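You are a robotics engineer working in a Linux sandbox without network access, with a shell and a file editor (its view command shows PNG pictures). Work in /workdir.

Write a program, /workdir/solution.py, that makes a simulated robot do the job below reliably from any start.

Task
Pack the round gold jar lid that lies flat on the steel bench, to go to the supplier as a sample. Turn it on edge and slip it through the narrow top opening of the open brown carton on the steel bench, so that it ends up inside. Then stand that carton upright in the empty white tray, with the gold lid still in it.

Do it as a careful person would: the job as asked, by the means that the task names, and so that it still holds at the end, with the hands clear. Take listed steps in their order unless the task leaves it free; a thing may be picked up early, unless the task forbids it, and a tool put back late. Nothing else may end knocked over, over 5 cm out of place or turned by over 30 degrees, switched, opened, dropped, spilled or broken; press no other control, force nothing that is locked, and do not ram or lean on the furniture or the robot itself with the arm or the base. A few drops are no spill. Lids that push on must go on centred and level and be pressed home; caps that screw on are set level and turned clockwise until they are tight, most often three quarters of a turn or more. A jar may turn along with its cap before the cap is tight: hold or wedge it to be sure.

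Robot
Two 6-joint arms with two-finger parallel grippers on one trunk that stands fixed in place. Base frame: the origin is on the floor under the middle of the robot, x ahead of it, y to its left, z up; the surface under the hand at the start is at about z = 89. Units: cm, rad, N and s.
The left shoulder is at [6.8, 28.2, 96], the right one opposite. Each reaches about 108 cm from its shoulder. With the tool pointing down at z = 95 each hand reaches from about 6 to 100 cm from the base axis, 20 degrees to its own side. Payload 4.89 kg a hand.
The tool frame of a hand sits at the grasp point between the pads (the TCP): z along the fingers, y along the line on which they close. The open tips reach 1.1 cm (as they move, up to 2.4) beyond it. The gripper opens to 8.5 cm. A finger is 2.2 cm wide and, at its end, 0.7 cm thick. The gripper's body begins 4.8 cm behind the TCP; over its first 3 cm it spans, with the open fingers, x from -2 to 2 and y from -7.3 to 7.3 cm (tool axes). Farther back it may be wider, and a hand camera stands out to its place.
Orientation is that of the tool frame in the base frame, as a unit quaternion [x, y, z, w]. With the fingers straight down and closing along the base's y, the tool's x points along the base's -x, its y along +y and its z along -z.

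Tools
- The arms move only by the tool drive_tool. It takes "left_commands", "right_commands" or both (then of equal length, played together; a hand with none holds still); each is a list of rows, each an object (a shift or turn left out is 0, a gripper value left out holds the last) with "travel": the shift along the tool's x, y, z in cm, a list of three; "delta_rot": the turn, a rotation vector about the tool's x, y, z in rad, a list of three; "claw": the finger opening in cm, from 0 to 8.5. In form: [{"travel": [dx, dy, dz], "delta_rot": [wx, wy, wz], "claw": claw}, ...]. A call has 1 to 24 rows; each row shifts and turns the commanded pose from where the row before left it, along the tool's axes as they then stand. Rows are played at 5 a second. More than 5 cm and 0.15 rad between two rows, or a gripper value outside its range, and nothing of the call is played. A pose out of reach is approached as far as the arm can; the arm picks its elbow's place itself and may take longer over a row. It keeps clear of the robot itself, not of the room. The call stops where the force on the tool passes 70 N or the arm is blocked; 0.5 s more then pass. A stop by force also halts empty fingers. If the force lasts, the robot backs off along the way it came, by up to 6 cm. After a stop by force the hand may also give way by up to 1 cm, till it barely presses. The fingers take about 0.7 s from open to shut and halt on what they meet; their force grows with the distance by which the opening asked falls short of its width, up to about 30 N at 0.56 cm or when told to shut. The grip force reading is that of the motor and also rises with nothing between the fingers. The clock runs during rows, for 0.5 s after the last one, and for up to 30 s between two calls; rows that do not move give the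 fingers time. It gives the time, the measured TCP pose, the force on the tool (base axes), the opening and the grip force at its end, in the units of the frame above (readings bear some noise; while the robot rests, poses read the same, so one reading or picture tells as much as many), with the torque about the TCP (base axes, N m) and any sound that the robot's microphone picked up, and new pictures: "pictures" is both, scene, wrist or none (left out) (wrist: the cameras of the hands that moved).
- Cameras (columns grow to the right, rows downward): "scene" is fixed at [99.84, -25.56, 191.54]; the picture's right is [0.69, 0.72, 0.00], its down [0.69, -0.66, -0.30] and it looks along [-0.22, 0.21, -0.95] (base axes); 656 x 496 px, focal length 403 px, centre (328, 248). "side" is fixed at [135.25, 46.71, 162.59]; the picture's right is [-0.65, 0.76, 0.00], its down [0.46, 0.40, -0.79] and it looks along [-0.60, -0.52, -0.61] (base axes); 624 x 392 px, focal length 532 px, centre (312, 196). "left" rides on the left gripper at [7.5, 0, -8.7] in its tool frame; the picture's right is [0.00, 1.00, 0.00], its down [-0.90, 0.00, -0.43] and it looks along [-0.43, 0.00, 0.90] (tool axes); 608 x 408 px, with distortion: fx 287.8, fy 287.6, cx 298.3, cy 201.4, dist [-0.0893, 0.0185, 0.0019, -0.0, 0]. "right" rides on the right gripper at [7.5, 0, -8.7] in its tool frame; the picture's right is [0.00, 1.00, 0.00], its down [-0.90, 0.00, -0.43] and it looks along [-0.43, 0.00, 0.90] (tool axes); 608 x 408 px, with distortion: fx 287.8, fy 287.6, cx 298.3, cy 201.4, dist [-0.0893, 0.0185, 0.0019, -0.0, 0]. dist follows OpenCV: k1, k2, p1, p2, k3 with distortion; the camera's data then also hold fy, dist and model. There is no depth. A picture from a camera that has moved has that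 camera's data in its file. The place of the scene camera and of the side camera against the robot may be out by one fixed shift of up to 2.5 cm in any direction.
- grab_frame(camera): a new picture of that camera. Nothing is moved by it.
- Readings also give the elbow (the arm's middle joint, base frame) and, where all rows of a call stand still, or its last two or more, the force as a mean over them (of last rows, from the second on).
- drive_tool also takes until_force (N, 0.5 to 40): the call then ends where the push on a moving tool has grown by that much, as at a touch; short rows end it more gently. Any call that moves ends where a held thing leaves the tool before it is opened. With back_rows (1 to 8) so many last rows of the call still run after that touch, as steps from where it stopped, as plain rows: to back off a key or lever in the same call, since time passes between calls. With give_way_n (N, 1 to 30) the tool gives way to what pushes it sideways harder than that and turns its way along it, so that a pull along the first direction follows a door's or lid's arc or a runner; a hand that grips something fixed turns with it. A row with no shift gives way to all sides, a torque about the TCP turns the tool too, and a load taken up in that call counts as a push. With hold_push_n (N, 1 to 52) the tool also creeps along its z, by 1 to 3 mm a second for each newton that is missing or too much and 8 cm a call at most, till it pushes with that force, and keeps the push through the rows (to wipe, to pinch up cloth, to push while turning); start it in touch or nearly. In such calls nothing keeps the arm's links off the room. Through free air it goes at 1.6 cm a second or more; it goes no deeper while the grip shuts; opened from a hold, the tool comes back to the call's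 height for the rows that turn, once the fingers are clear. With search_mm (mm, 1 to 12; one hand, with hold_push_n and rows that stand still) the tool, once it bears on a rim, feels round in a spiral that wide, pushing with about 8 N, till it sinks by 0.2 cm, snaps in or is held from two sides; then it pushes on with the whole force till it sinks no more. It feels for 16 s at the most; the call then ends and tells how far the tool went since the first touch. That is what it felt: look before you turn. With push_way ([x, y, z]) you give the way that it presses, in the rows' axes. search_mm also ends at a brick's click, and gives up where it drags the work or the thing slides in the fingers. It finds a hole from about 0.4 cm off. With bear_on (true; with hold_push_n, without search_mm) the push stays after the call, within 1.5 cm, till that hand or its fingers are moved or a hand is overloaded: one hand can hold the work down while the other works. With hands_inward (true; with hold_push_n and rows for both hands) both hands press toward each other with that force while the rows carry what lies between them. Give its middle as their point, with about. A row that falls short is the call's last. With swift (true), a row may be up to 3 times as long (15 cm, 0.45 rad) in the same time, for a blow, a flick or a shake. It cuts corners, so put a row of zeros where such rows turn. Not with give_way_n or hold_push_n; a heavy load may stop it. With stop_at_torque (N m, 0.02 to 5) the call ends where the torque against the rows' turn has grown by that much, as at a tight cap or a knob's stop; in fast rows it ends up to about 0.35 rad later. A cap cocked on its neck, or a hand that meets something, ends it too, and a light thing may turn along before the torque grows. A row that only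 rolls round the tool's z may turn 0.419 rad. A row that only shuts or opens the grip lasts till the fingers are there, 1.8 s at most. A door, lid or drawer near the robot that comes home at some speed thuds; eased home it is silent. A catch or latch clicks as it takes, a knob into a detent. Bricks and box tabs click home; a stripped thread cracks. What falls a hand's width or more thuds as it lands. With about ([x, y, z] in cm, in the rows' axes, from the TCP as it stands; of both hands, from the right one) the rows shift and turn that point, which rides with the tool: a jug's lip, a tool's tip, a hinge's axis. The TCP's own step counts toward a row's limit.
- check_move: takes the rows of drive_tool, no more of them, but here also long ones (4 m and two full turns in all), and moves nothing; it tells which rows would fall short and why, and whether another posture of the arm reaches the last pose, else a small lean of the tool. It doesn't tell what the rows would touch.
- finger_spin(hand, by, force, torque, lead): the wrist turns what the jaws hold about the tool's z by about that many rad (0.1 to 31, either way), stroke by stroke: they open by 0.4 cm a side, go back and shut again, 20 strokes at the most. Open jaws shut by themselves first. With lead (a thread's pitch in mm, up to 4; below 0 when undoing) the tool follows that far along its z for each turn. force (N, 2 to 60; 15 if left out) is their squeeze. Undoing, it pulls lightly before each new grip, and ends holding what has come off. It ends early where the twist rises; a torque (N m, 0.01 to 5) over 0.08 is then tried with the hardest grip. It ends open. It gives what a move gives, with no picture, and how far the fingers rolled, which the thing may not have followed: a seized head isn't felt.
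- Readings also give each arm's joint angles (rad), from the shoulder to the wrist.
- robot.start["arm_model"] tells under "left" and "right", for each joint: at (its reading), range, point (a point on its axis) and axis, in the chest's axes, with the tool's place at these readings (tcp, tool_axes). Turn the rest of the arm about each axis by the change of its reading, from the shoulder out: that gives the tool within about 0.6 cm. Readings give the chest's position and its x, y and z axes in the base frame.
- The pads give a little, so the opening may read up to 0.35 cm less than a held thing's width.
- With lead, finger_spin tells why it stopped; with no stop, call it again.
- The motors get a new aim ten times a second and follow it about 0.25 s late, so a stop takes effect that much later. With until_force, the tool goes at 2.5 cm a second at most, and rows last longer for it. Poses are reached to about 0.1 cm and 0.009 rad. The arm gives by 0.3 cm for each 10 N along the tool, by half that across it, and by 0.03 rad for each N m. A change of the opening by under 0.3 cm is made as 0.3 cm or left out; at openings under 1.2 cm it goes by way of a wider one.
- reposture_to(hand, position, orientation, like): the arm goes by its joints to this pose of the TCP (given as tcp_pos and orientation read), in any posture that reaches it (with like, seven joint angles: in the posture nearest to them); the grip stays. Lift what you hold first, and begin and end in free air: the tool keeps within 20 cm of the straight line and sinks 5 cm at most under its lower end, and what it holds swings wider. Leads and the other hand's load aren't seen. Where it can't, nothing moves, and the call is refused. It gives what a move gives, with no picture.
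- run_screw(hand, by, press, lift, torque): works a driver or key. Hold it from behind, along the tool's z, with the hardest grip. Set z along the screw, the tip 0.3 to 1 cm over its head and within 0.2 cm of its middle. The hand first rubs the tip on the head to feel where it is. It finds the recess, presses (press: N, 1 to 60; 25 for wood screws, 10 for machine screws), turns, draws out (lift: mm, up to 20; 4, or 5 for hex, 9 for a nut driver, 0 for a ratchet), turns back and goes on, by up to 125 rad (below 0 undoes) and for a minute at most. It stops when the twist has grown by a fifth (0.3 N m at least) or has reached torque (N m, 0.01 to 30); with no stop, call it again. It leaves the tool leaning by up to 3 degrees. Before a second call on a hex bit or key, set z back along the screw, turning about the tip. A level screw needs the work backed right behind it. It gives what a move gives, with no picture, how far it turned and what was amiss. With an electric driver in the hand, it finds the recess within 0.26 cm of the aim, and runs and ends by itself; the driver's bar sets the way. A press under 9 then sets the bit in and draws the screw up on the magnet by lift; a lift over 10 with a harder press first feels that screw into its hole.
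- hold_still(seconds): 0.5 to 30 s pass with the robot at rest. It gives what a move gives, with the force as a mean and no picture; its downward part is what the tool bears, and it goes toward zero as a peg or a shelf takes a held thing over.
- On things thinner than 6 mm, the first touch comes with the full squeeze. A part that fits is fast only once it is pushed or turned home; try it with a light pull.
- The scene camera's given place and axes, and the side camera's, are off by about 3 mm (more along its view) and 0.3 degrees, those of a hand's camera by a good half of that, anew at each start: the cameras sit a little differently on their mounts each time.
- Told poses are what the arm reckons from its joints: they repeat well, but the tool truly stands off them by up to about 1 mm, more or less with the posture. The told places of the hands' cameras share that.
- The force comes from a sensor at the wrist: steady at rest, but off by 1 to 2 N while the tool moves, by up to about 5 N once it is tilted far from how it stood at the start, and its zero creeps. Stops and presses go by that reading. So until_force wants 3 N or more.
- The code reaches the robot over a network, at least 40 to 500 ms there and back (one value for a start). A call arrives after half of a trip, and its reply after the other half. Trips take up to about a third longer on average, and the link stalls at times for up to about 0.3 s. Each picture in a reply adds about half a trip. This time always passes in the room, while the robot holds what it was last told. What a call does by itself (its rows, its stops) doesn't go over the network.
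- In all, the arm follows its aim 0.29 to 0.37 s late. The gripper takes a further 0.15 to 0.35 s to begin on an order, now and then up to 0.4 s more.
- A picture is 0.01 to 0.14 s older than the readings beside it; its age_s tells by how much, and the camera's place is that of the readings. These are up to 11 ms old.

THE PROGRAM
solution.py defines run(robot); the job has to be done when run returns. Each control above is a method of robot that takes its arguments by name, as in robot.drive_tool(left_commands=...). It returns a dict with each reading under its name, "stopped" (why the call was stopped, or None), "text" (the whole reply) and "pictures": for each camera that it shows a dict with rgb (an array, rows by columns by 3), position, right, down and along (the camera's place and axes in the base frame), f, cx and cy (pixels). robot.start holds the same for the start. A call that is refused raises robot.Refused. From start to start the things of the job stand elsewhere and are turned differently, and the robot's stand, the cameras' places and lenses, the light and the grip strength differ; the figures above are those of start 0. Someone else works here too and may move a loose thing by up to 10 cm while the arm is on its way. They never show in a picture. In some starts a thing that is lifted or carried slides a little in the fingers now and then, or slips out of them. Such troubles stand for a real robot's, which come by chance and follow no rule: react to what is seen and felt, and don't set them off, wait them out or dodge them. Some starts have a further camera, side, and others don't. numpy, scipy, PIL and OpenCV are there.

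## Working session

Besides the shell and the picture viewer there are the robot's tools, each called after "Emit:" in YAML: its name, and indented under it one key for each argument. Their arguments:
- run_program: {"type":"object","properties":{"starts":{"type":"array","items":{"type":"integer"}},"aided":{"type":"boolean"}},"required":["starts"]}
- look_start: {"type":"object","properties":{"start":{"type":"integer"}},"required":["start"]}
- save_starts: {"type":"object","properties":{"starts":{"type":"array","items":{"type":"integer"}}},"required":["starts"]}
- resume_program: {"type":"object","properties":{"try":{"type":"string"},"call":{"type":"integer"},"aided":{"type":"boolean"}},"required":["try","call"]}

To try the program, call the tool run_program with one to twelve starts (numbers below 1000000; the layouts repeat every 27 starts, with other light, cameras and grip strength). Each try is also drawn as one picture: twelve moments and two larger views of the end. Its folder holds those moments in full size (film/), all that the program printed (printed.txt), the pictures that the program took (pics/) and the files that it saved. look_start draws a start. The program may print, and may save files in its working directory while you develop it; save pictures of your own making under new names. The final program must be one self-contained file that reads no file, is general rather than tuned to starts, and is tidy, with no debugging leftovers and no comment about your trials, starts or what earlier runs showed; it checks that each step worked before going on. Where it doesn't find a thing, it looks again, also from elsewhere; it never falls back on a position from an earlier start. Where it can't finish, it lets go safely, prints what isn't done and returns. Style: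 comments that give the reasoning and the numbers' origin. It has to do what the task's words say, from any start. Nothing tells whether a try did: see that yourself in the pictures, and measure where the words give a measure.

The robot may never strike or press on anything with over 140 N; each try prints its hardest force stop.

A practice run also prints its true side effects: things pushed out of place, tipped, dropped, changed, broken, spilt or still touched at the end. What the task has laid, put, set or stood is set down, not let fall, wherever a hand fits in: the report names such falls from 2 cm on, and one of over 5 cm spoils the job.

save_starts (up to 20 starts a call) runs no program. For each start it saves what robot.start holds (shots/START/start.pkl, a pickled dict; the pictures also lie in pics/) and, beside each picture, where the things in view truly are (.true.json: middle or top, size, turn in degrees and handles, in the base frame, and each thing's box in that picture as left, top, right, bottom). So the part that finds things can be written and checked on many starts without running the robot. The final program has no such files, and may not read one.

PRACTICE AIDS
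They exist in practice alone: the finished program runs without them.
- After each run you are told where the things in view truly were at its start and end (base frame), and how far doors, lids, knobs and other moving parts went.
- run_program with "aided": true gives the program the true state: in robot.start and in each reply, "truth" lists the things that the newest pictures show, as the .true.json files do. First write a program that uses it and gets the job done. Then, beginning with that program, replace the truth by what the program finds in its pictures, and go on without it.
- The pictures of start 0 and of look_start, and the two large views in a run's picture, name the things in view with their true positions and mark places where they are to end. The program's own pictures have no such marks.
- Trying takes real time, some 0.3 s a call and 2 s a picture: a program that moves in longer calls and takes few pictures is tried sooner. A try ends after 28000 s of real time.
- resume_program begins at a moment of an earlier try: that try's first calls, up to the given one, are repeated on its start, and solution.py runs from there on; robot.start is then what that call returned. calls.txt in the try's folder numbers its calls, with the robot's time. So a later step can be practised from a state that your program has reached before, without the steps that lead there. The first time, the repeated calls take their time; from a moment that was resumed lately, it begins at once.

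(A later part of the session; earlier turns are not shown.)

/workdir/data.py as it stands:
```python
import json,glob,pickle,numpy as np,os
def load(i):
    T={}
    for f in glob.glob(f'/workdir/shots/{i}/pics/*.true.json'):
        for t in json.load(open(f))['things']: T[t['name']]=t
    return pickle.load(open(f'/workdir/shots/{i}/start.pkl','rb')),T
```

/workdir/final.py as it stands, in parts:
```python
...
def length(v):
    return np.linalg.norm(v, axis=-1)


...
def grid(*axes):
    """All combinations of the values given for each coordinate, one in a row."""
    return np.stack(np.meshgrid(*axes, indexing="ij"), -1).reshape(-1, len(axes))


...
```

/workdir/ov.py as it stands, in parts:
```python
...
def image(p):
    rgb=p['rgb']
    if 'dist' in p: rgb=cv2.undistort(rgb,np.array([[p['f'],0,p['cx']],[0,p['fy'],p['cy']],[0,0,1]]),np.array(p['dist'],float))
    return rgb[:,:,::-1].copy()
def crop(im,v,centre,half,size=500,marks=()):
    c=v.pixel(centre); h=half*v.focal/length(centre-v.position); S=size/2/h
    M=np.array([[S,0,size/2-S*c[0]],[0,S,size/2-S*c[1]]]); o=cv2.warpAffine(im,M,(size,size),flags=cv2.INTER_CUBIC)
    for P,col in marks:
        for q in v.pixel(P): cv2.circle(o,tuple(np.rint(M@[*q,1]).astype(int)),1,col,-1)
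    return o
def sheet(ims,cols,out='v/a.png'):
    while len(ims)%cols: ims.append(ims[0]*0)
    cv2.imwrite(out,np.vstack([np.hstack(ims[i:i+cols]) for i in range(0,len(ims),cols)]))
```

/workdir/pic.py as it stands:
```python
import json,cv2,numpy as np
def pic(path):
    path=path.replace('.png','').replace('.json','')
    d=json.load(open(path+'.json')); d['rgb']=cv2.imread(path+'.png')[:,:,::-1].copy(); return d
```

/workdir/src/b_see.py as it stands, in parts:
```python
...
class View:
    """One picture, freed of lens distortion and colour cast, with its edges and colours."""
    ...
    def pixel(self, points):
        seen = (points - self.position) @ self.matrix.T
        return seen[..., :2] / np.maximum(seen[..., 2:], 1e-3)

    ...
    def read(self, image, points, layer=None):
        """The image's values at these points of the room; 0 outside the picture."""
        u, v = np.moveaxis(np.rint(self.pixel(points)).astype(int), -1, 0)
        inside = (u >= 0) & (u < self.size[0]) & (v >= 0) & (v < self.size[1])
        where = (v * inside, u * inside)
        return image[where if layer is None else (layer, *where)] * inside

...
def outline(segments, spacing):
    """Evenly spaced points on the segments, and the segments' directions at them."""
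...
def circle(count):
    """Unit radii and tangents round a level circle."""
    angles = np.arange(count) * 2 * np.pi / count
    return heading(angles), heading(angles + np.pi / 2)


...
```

```bash
cd /workdir && cat > t15.py <<'EOF'
from ov import *
run='runs/015_start223'
P=np.load(run+'/cutter111.npy'); ims=[]
for name in ('000_side','006_side','005_left','004_right'):
    p=pic(f'{run}/pics/{name}.png'); v=View(p); im=image(p)
    o=cv2.resize(im,(936,600)); s=np.array([936/im.shape[1],600/im.shape[0]])
    if name!='000_side':
        for q in v.pixel(P): cv2.circle(o,tuple(np.rint(q*s).astype(int).tolist()),1,(0,0,255),-1)
    for X in ([101.4,50,104.9],[109.1,35.2,113.8],[109.1,55.2,113.8]): cv2.circle(o,tuple(np.rint(v.pixel(np.array(X))*s).astype(int).tolist()),5,(0,255,0),1)
    ims.append(o)
sheet(ims,2)
EOF
python3 t15.py; python3 - <<'EOF'
import sys; sys.path.insert(0,'/workdir')
from data import load
seen={}
for i in range(40):
    s,T=load(i)
    for n,t in T.items():
        seen.setdefault(n,[]).append((i,t))
for n,l in seen.items():
    print(n,len(l),{k:v for k,v in l[0][1].items() if k not in('box','name')}, 'start',l[0][0])
EOF
```

```text
lid 40 {'centre': [78.9, 20.0, 89.7], 'size': [4.7, 4.7, 1.5], 'yaw': -90.0, 'tilt': 0, 'foot_top_z': [89.0, 90.5]} start 0
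box 39 {'top': [84.3, 10.1, 89.4], 'size': [6.8, 3.3], 'yaw': 89.0} start 0
soap box 40 {'centre': [84.3, 10.1, 94.0], 'size': [7.4, 3.9, 10.0], 'yaw': 89.0, 'tilt': 0, 'foot_top_z': [89.0, 99.0]} start 0
white drying tray 40 {'top': [96.0, -18.8, 89.4], 'size': [31.8, 21.8], 'yaw': -19.0} start 0
batch card 37 {'centre': [69.0, -36.0, 89.0], 'size': [12.7, 7.6, 0.0], 'yaw': -87.0, 'tilt': 0, 'foot_top_z': [89.0, 89.0]} start 0
soap box flap 40 {'centre': [80.8, 10.1, 100.7], 'handles': [[79.9, 10.2, 101.4]], 'moves': 'turns', 'axis': [-0.01, -1.0, 0.0], 'pivot': [82.3, 10.1, 99.0], 'now': 135.0, 'shut_open': [0.0, 135.0]} start 0
drying tray 17 {'centre': [82.7, -34.9, 90.1], 'size': [33.0, 23.0, 2.2], 'yaw': -95.0, 'tilt': 0, 'foot_top_z': [89.0, 91.2]} start 2
soap cutter handle 9 {'centre': [91.5, 50.0, 104.9], 'handles': [[95.2, 50.0, 118.5]], 'moves': 'turns', 'axis': [0.0, -1.0, 0.0], 'pivot': [95.0, 50.0, 93.1], 'now': 74.0, 'shut_open': [0.0, 74.0]} start 14
eleventh wire peg 5 {'centre': [99.1, 35.1, 113.8], 'handles': [[99.1, 35.1, 113.8]], 'moves': 'turns', 'axis': [-0.28, 0.0, -0.96], 'pivot': [98.7, 35.1, 112.3], 'now': -0.0, 'shut_open': [0.0, 360.0]} start 22
tenth wire peg 2 {'centre': [99.1, 38.0, 113.8], 'handles': [[99.1, 38.0, 113.8]], 'moves': 'turns', 'axis': [-0.28, 0.0, -0.96], 'pivot': [98.7, 38.0, 112.3], 'now': -0.0, 'shut_open': [0.0, 360.0]} start 24
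ninth wire peg 1 {'centre': [99.1, 40.9, 113.8], 'handles': [[99.1, 40.9, 113.8]], 'moves': 'turns', 'axis': [-0.28, 0.0, -0.96], 'pivot': [98.7, 40.9, 112.3], 'now': 0.0, 'shut_open': [0.0, 360.0]} start 24
eighth wire peg 1 {'centre': [99.1, 43.7, 113.8], 'handles': [[99.1, 43.7, 113.8]], 'moves': 'turns', 'axis': [-0.28, 0.0, -0.96], 'pivot': [98.7, 43.7, 112.3], 'now': -0.0, 'shut_open': [0.0, 360.0]} start 24
```

View /workdir/v/a.png

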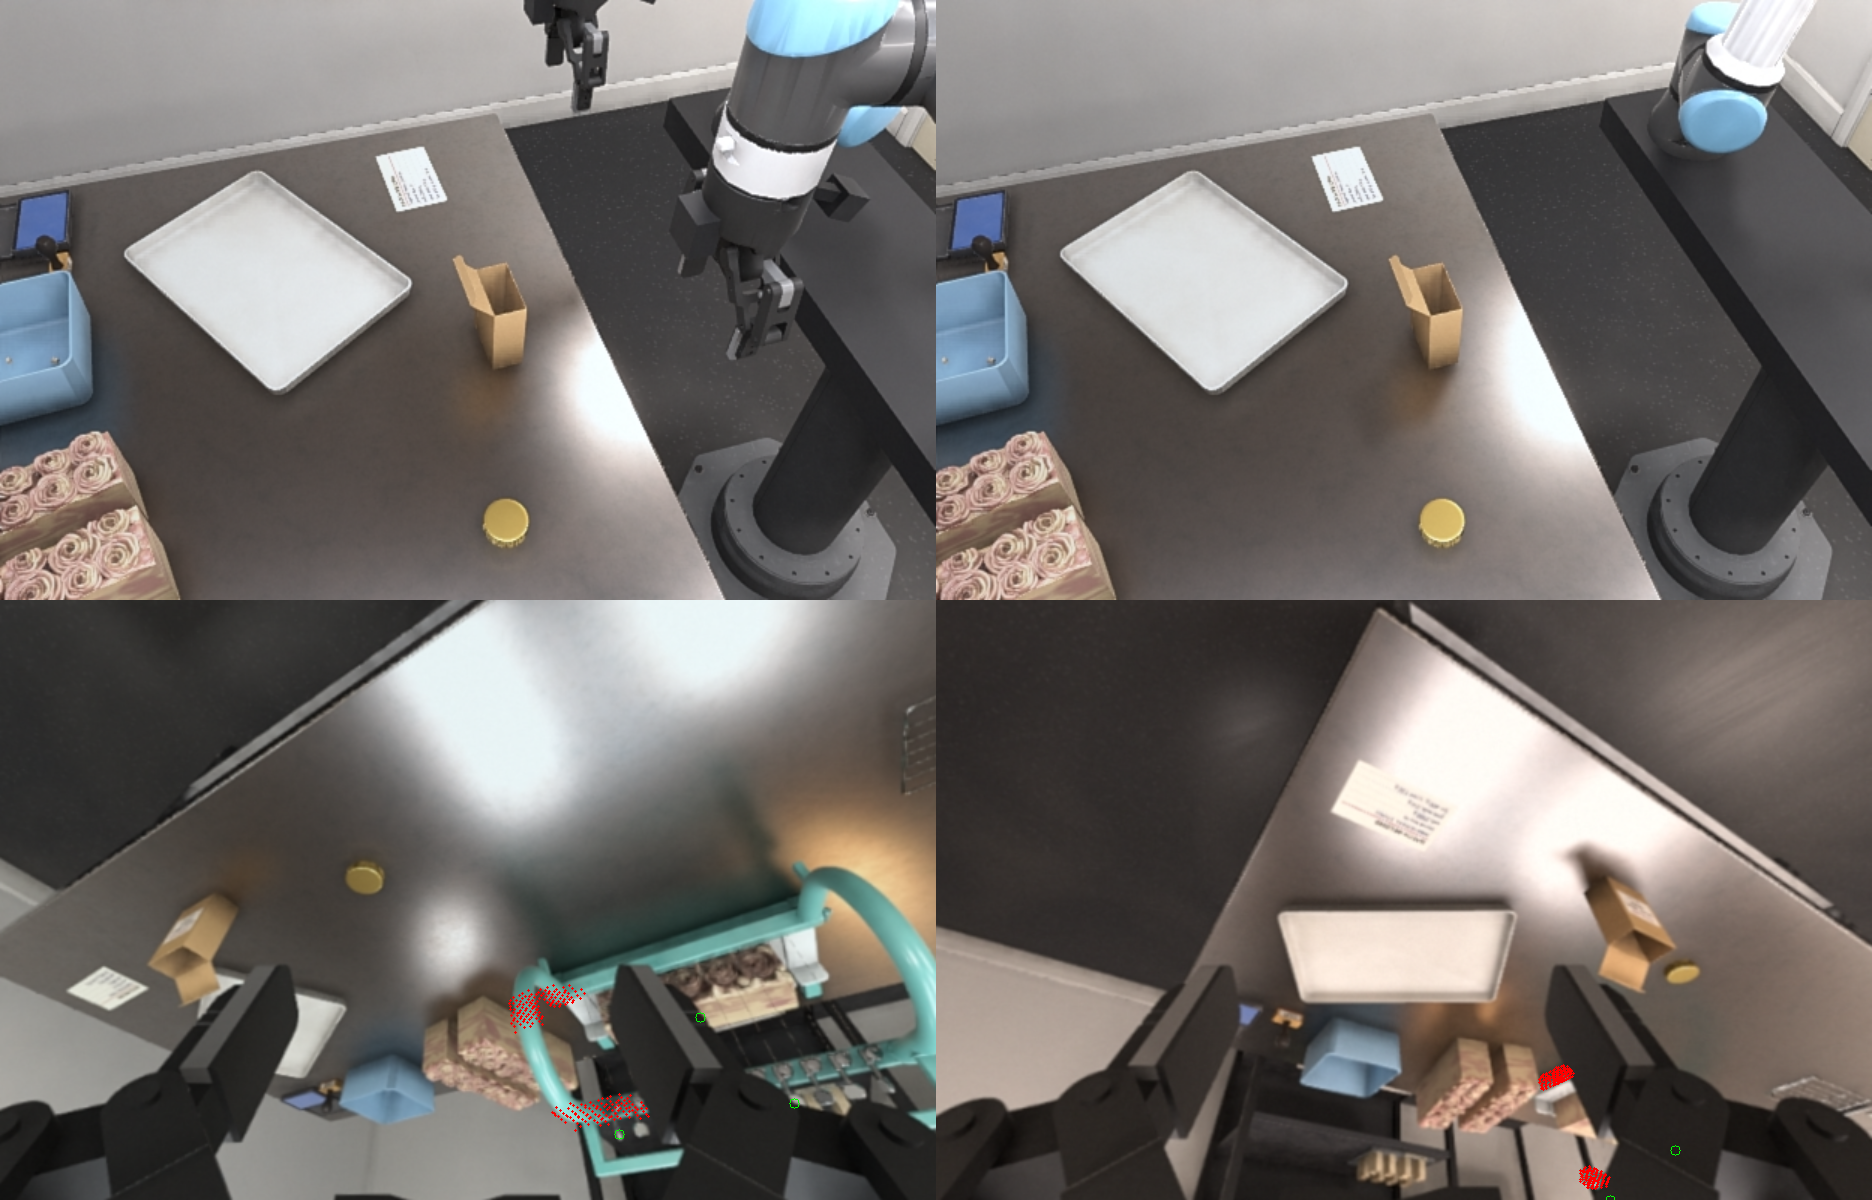

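```bash
cd /workdir && cat pic.py; python3 - <<'EOF'
import sys; sys.path.insert(0,'/workdir')
from data import load
for i in range(40):
    s,T=load(i)
    c=T.get('batch card',{}).get('centre'); h=T.get('soap cutter handle',{}).get('pivot')
    print(i,c,h,T['lid']['centre'][:2], [round(x) for x in s['pictures']['scene']['position']], end=' | ' if i%2==0 else '\n')
EOF
ls -d runs/0{09,10,11,12,15}_* | wc -l; nproc
```

```text
import json,cv2,numpy as np
def pic(path):
    path=path.replace('.png','').replace('.json','')
    d=json.load(open(path+'.json')); d['rgb']=cv2.imread(path+'.png')[:,:,::-1].copy(); return d
0 [69.0, -36.0, 89.0] None [78.9, 20.0] [100, -26, 192] | 1 [64.0, -31.0, 89.0] None [70.0, 21.9] [29, 11, 191]
2 [59.0, -41.0, 89.0] None [61.7, 15.0] [70, -32, 196] | 3 [69.0, -31.0, 89.0] None [78.2, 25.0] [83, -5, 205]
4 [64.0, -41.0, 89.0] None [73.3, 15.0] [74, -21, 196] | 5 [64.0, -36.0, 89.0] None [70.0, 27.3] [64, -13, 198]
6 [64.0, -36.0, 89.0] None [66.2, 20.0] [69, 15, 193] | 7 [69.0, -36.0, 89.0] None [71.2, 20.0] [56, -9, 197]
8 [59.0, -36.0, 89.0] None [65.0, 25.8] [72, -21, 191] | 9 [64.0, -31.0, 89.0] None [72.8, 25.0] [84, 1, 200]
10 [69.0, -36.0, 89.0] None [78.7, 20.0] [106, -11, 197] | 11 [69.0, -41.0, 89.0] None [75.0, 18.6] [82, -6, 200]
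12 [69.0, -41.0, 89.0] None [75.0, 20.4] [73, 2, 190] | 13 [64.0, -36.0, 89.0] None [70.0, 26.4] [90, -38, 195]
14 [59.0, -36.0, 89.0] [95.0, 50.0, 93.1] [67.9, 20.0] [60, 19, 196] | 15 [64.0, -36.0, 89.0] None [73.0, 20.0] [47, -4, 189]
16 None None [65.0, 26.4] [52, -11, 208] | 17 [59.0, -31.0, 89.0] None [65.0, 32.1] [72, -23, 186]
18 [64.0, -36.0, 89.0] [100.0, 50.0, 93.1] [70.0, 25.2] [58, 15, 204] | 19 [64.0, -41.0, 89.0] None [70.0, 18.5] [60, -11, 193]
20 [64.0, -31.0, 89.0] None [70.0, 29.6] [86, 27, 197] | 21 [69.0, -36.0, 89.0] None [75.0, 23.3] [85, 12, 196]
22 [59.0, -36.0, 89.0] [95.0, 50.0, 93.1] [61.8, 20.0] [94, -2, 193] | 23 None [95.0, 55.0, 93.1] [65.0, 28.5] [43, 16, 195]
24 [59.0, -36.0, 89.0] [95.0, 50.0, 93.1] [65.0, 23.5] [55, 0, 204] | 25 [69.0, -36.0, 89.0] [105.0, 50.0, 93.1] [75.0, 16.7] [89, 11, 199]
26 [64.0, -41.0, 89.0] None [74.3, 15.0] [63, -17, 200] | 27 [69.0, -36.0, 89.0] None [78.9, 20.0] [94, 3, 195]
28 [64.0, -31.0, 89.0] None [70.0, 21.9] [55, -13, 195] | 29 [59.0, -41.0, 89.0] None [61.7, 15.0] [70, -5, 198]
30 [69.0, -31.0, 89.0] None [78.2, 25.0] [77, 3, 204] | 31 [64.0, -41.0, 89.0] None [73.3, 15.0] [78, -26, 196]
32 [64.0, -36.0, 89.0] [100.0, 50.0, 93.1] [70.0, 27.3] [44, -13, 194] | 33 [64.0, -36.0, 89.0] [100.0, 50.0, 93.1] [66.2, 20.0] [51, -2, 231]
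34 [69.0, -36.0, 89.0] None [71.2, 20.0] [66, 12, 196] | 35 [59.0, -36.0, 89.0] None [65.0, 25.8] [64, 23, 192]
36 [64.0, -31.0, 89.0] None [72.8, 25.0] [88, -4, 200] | 37 None None [78.7, 20.0] [79, 25, 197]
38 [69.0, -41.0, 89.0] None [75.0, 18.6] [88, -10, 200] | 39 [69.0, -41.0, 89.0] [105.0, 45.0, 93.1] [75.0, 20.4] [92, -14, 186]
42
2
```

```bash
cd /workdir && cat > carve.py <<'EOF'
from ov import *
from data import load
import pickle
PIV={}
for i in range(40):
    s,T=load(i)
    if 'batch card' in T: PIV[i%27]=np.array(T['batch card']['centre'])+(36,86,0)
    elif 'soap cutter handle' in T: PIV[i%27]=np.array([*T['soap cutter handle']['pivot'][:2],89.])
PIV.setdefault(16,np.array([95,45,89.]))
pickle.dump(PIV,open('piv.pkl','wb'))
if __name__=='__main__':
    print({k:v[:2].tolist() for k,v in sorted(PIV.items())})
    xs,ys,zs=np.arange(-32,25,.6),np.arange(-28,28,.6),np.arange(0.3,42,.6)
    G=grid(xs,ys,zs).astype(np.float32); yes=np.zeros(len(G),np.float32); no=yes.copy(); used=0; files=[]
    for run in sorted(glob.glob('runs/0[01][0-9]_start*')):
        k=int(run.split('start')[1])%27
        if k==16 or '015_start223' in run or run[5:8] in('013','014'): continue
        last=[]
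        for f in sorted(glob.glob(run+'/pics/*.png')):
            p=pic(f)
            if 'dist' not in p and not os.path.basename(f).startswith('000'): continue
            if any(length(np.array(p['position'])-q)<2 for q in last): continue
            hsv=cv2.cvtColor(np.ascontiguousarray(p['rgb']),cv2.COLOR_RGB2HSV)
            if ((hsv[...,0]>70)&(hsv[...,0]<92)&(hsv[...,1]>64)&(hsv[...,2]>40)).sum()<1500: continue
            last.append(np.array(p['position'])); files.append((f,k))
    print(len(files)); pickle.dump(files,open('cutfiles.pkl','wb'))
    for f,k in files:
        v=View(pic(f)); P=G+PIV[k].astype(np.float32)
        if v.doubt>1: teal=cv2.dilate(v.teal.astype(np.uint8),np.ones((9,9)))
        else: teal=cv2.dilate(v.teal.astype(np.uint8),np.ones((3,3)))
        code=np.where(teal>0,1,np.where(v.bright>0.3,2,0)).astype(np.uint8)
        c=v.read(code,P)*((P-v.position)@v.matrix[2]>5); yes+=c==1; no+=c==2
    np.savez('carve.npz',G=G,yes=yes,no=no)
EOF
time python3 carve.py
```

```text
{0: [105.0, 50.0], 1: [100.0, 55.0], 2: [95.0, 45.0], 3: [105.0, 55.0], 4: [100.0, 45.0], 5: [100.0, 50.0], 6: [100.0, 50.0], 7: [105.0, 50.0], 8: [95.0, 50.0], 9: [100.0, 55.0], 10: [105.0, 50.0], 11: [105.0, 45.0], 12: [105.0, 45.0], 13: [100.0, 50.0], 14: [95.0, 50.0], 15: [100.0, 50.0], 16: [95.0, 45.0], 17: [95.0, 55.0], 18: [100.0, 50.0], 19: [100.0, 45.0], 20: [100.0, 55.0], 21: [105.0, 50.0], 22: [95.0, 50.0], 23: [95.0, 55.0], 24: [95.0, 50.0], 25: [105.0, 50.0], 26: [100.0, 45.0]}
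274
real	0m52.450s
user	1m20.718s
sys	0m1.576s
```

```bash
cd /workdir && cat > carve2.py <<'EOF'
import numpy as np, cv2
d=np.load('carve.npz'); G,yes,no=d['G'],d['yes'],d['no']
r=yes/(yes+no+8); keep=(r>0.72)
print(keep.sum()); P=G[keep]
S=12; ims=[]
for a,b,c,rng in ((0,2,1,((-32,25),(0,42))),(1,2,0,((-28,28),(0,42))),(0,1,2,((-32,25),(-28,28)))):
    im=np.full((57*S,57*S,3),255,np.uint8)
    f=lambda u,w:(int((u-rng[0][0])*S),int(57*S-(w-rng[1][0])*S-10))
    for t in range(-30,45,5):
        cv2.line(im,(f(t,0)[0],0),(f(t,0)[0],57*S),(220,220,220),1); cv2.line(im,(0,f(0,t)[1]),(57*S,f(0,t)[1]),(220,220,220),1)
        cv2.putText(im,str(t),(f(t,0)[0],12),0,.4,(0,0,0)); cv2.putText(im,str(t),(0,f(0,t)[1]),0,.4,(0,0,0))
    col=cv2.applyColorMap(((P[:,c]-P[:,c].min())/np.ptp(P[:,c])*255).astype(np.uint8),cv2.COLORMAP_JET)[:,0]
    for p,k in zip(P,col): cv2.circle(im,f(p[a],p[b]),2,k.tolist(),-1)
    ims.append(im)
cv2.imwrite('v/a.png',np.hstack(ims))
EOF
python3 carve2.py
```

```text
22767
```

View /workdir/v/a.png

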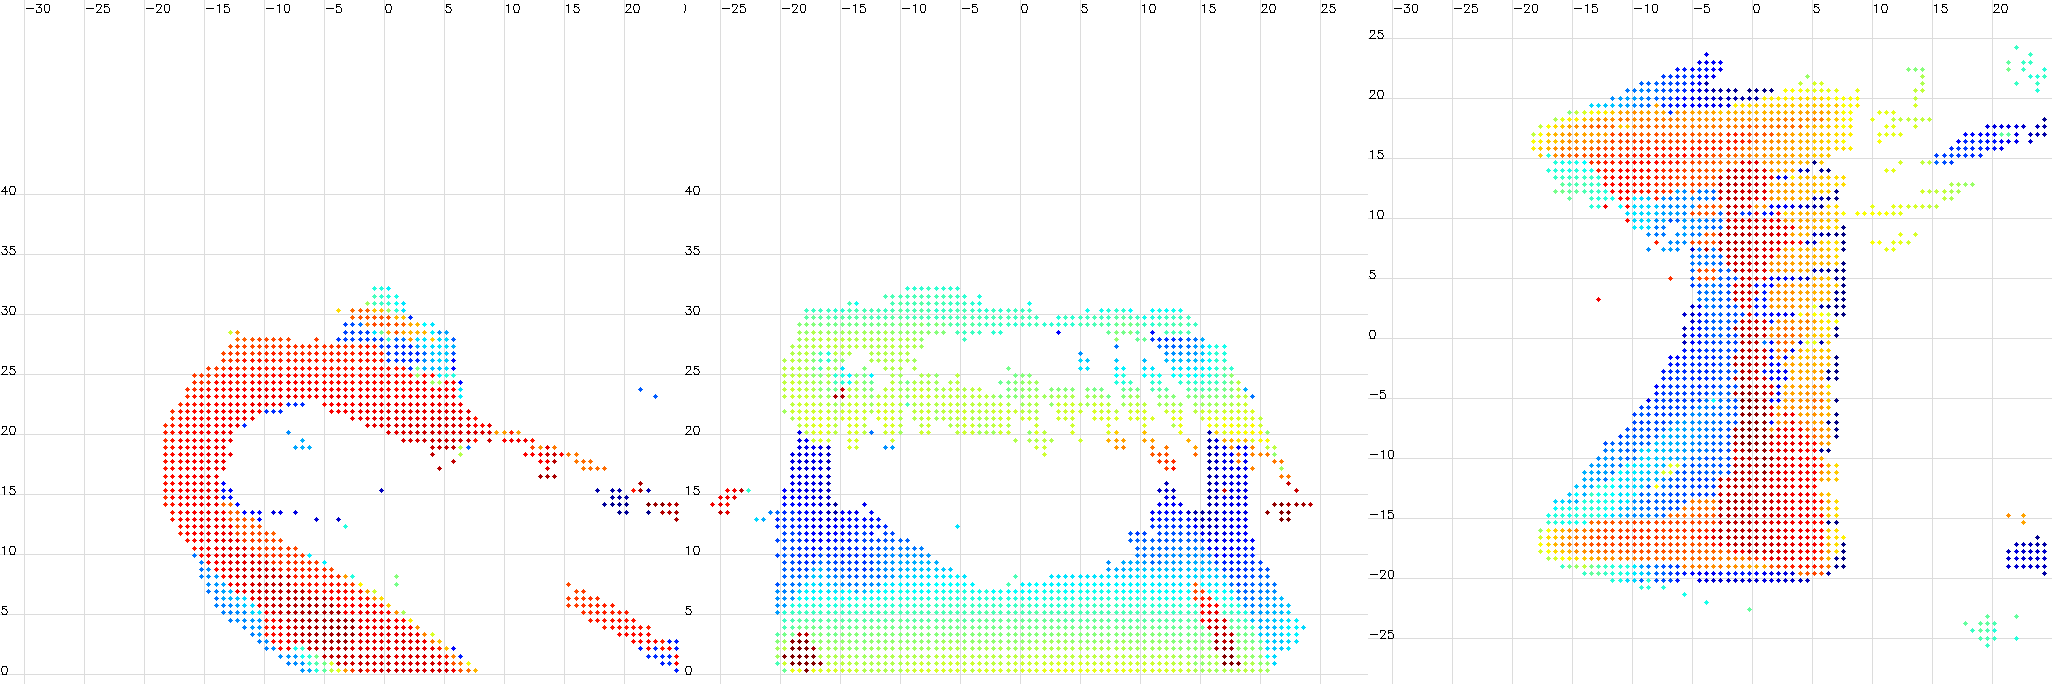

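```bash
cd /workdir && cat > cut3.py <<'EOF'
from ov import *
import pickle
PIV=pickle.load(open('piv.pkl','rb')); files=pickle.load(open('cutfiles.pkl','rb'))
# diverse views
R=[]
for f,k in files:
    p=pic(f); v=View(p); R.append((v.teal.mean(),f,k,np.array(p['position'])-PIV[k],'dist' in p))
pickle.dump(R,open('cutR.pkl','wb'))
R.sort(key=lambda r:-r[0]); sel=[]
for r in R:
    if all(length(r[3]-s[3])>22 for s in sel): sel.append(r)
for r in sel[:9]: print(r[1],r[2],np.round(r[3]),round(r[0],3))
pickle.dump(sel[:9],open('cutsel.pkl','wb'))
sheet([cv2.resize(image(pic(r[1])),(608,408)) for r in sel[:9]],3)
EOF
python3 cut3.py
```

```text
runs/012_start221/pics/015_left.png 5 [-27. -14.  21.] 0.097
runs/009_start116/pics/004_left.png 8 [-49.   0.  45.] 0.062
runs/015_start216/pics/047_left.png 0 [-31. -40.  17.] 0.042
runs/005_start7/pics/034_left.png 7 [-51. -53.  25.] 0.041
runs/012_start217/pics/000_scene.png 1 [-16. -76. 100.] 0.031
runs/011_start207/pics/000_scene.png 18 [ -9. -51. 115.] 0.03
runs/012_start221/pics/000_scene.png 5 [-62. -46. 103.] 0.03
runs/011_start210/pics/000_side.png 21 [ 50. -81. 100.] 0.029
runs/009_start108/pics/000_side.png 0 [ 52. -77.  65.] 0.026
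```

View /workdir/v/a.png

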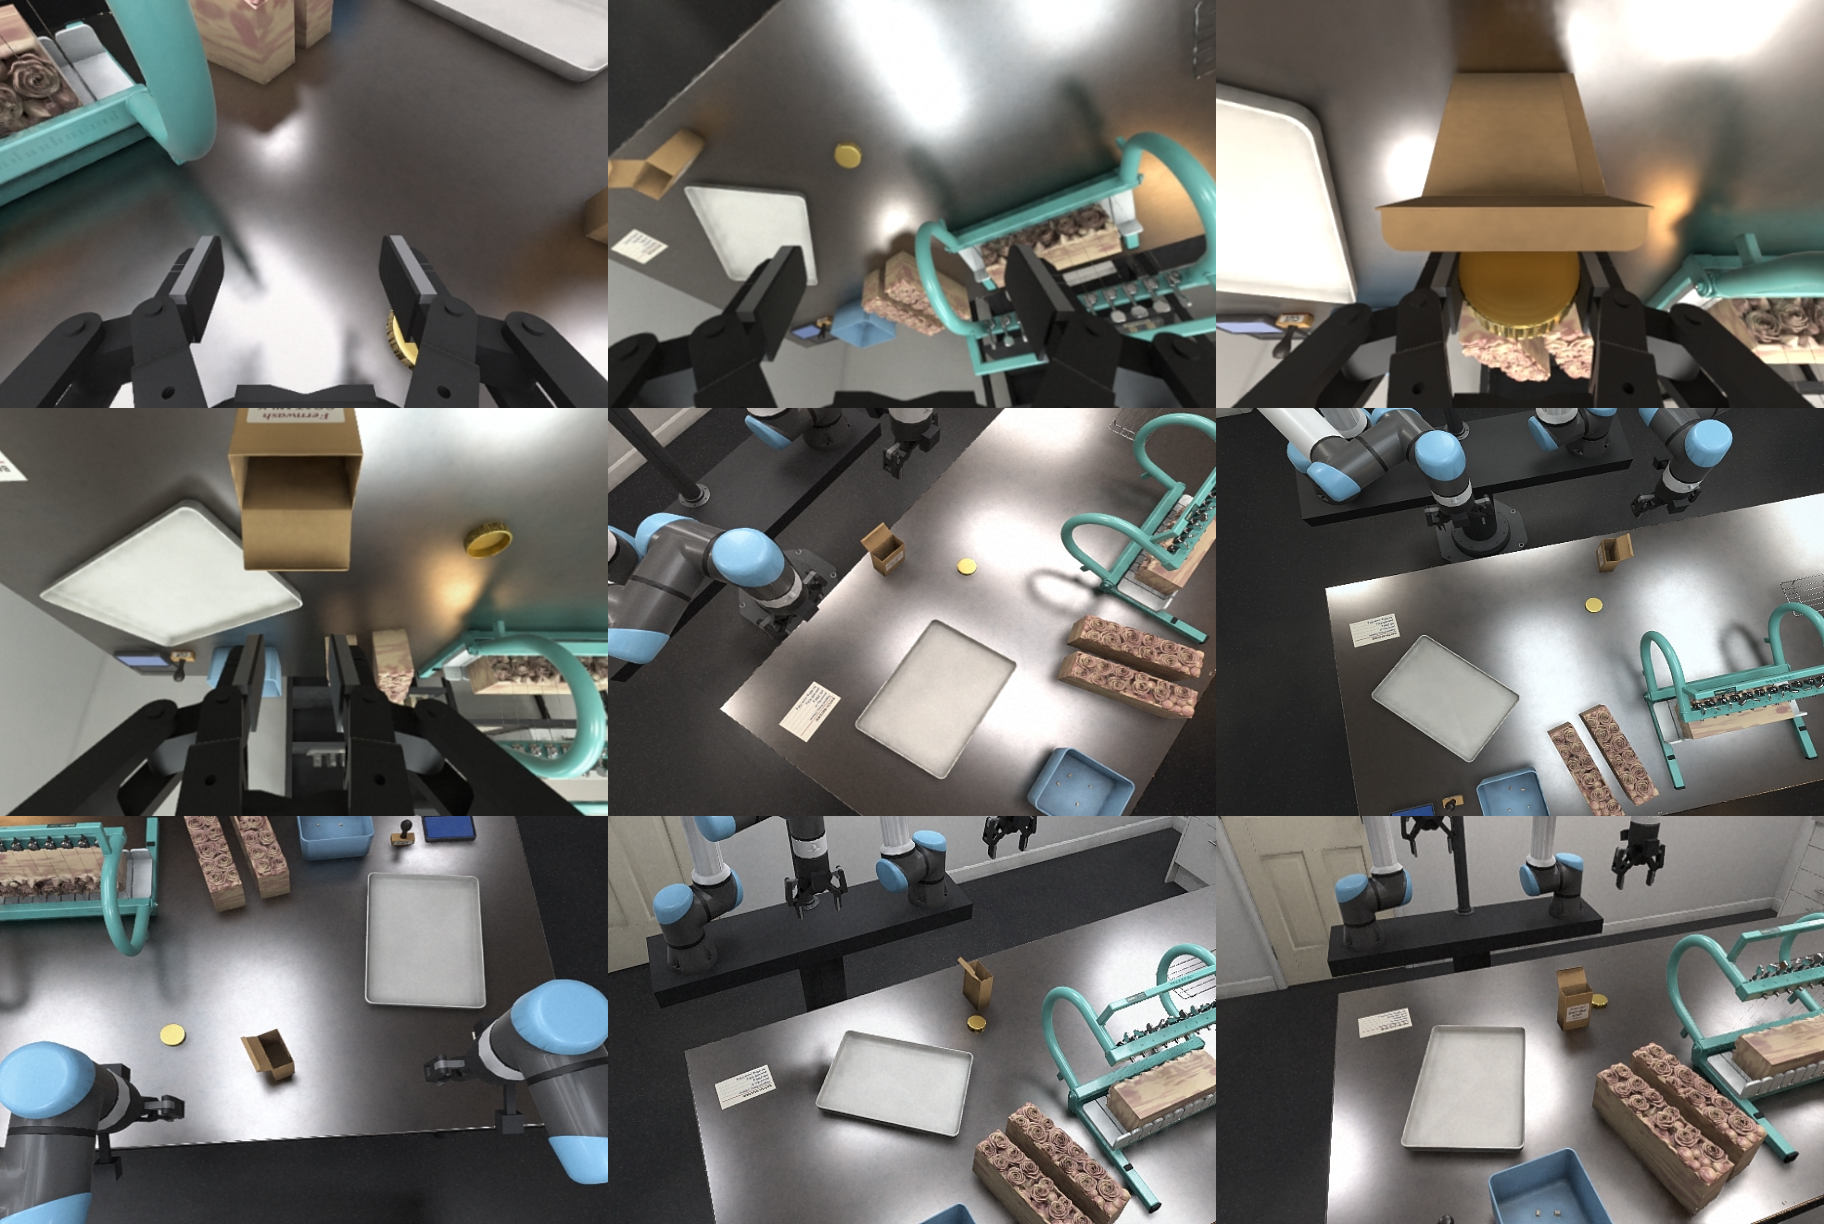

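```bash
cd /workdir && cat > cut4.py <<'EOF'
from ov import *
import pickle
PIV=pickle.load(open('piv.pkl','rb')); R=pickle.load(open('cutR.pkl','rb'))
xs,zs=np.arange(-25,15,.25),np.arange(0,35,.25); ims=[]
Ys=(-18,-17.3,-16.6,0,17.3)
acc={y:[0,0] for y in Ys}
for r in R:
    v=View(pic(r[1])); code=np.where(v.teal,1,np.where(v.bright>0.22,2,0)).astype(np.uint8)
    w=1 if r[4] else 1.5
    for y in Ys:
        P=grid(xs,[y],zs)+PIV[r[2]]; c=v.read(code,P)*((P-v.position)@v.matrix[2]>5); acc[y][0]+=w*(c==1); acc[y][1]+=w*(c==2)
for y in Ys:
    a=(acc[y][0]/(acc[y][0]+acc[y][1]+4)).reshape(len(xs),len(zs)).T[::-1]
    im=cv2.applyColorMap(cv2.resize((a**3*255).astype(np.uint8),None,fx=4,fy=4,interpolation=0),cv2.COLORMAP_JET)
    for t in range(-25,35,5):
        u=int((t+25)*16); w=im.shape[0]-int(t*16)
        cv2.line(im,(u,0),(u,999),(255,255,255),1); cv2.line(im,(0,w),(999,w),(255,255,255),1); cv2.putText(im,str(t),(u+2,12),0,.4,(255,255,255)); cv2.putText(im,str(t),(0,w-2),0,.4,(255,255,255))
    cv2.putText(im,f'y={y}',(450,40),0,.8,(255,255,255),2); ims.append(im)
sheet(ims,3)
EOF
python3 cut4.py
```

```text
(no output)
```

View /workdir/v/a.png

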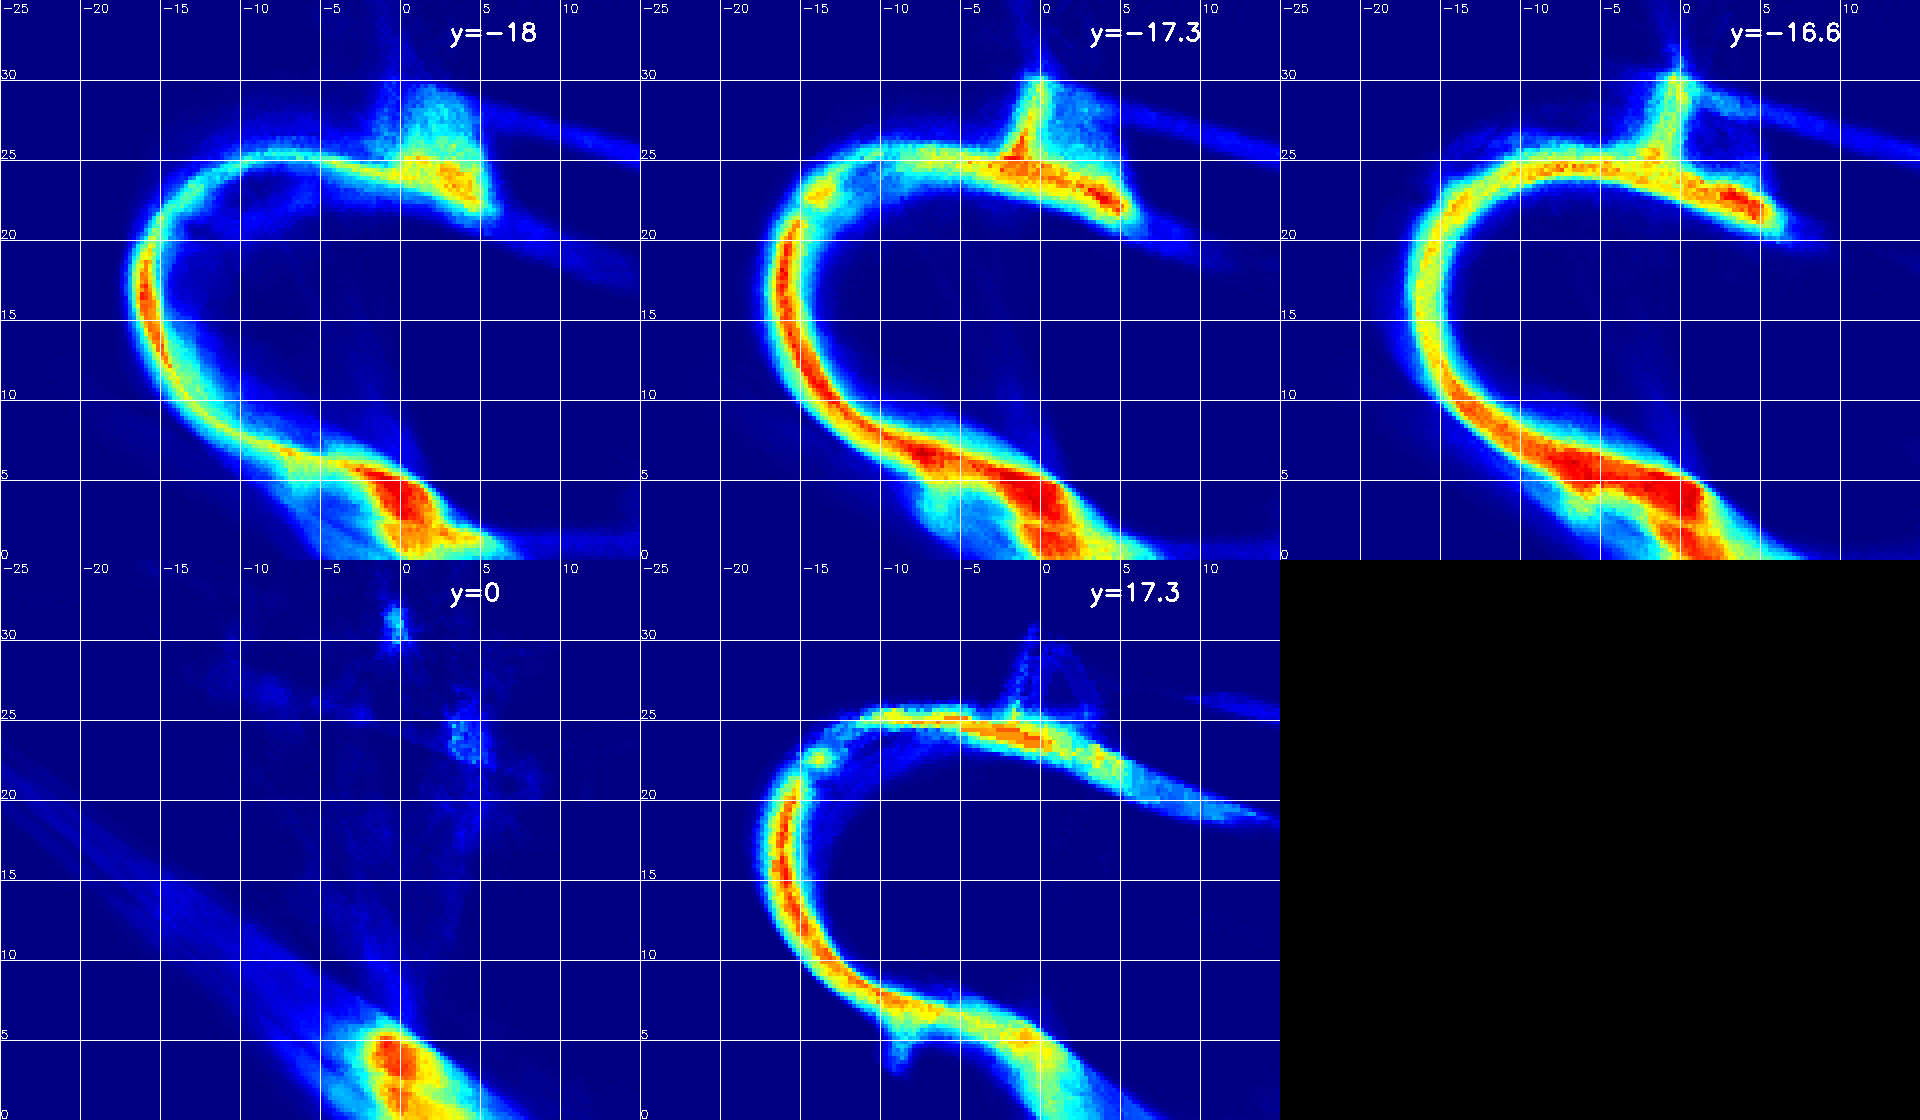

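```bash
cd /workdir && cat > cut5.py <<'EOF'
from ov import *
import pickle
PIV=pickle.load(open('piv.pkl','rb'))
ims=[]
def box(lo,hi):
    c=grid(*zip(lo,hi)); return outline([(a,b) for a in c for b in c if (a!=b).sum()==1 and (b>=a).all()],.7)[0]
B=np.vstack([box((-2,-40,0),(26,-23,8.5)),box((14,-64,0),(34,-44,9))])
for f,k in (('runs/012_start217/pics/000_scene.png',1),('runs/012_start221/pics/000_scene.png',5),('runs/011_start210/pics/000_side.png',21),('runs/015_start216/pics/047_left.png',0),('runs/009_start116/pics/004_left.png',8),('runs/012_start221/pics/015_left.png',5)):
    p=pic(f); v=View(p); ims.append(crop(image(p),v,PIV[k]+(8,-35,4),32,620,[(B+PIV[k],(0,0,255))]))
sheet(ims,3)
EOF
python3 cut5.py
```

```text
(no output)
```

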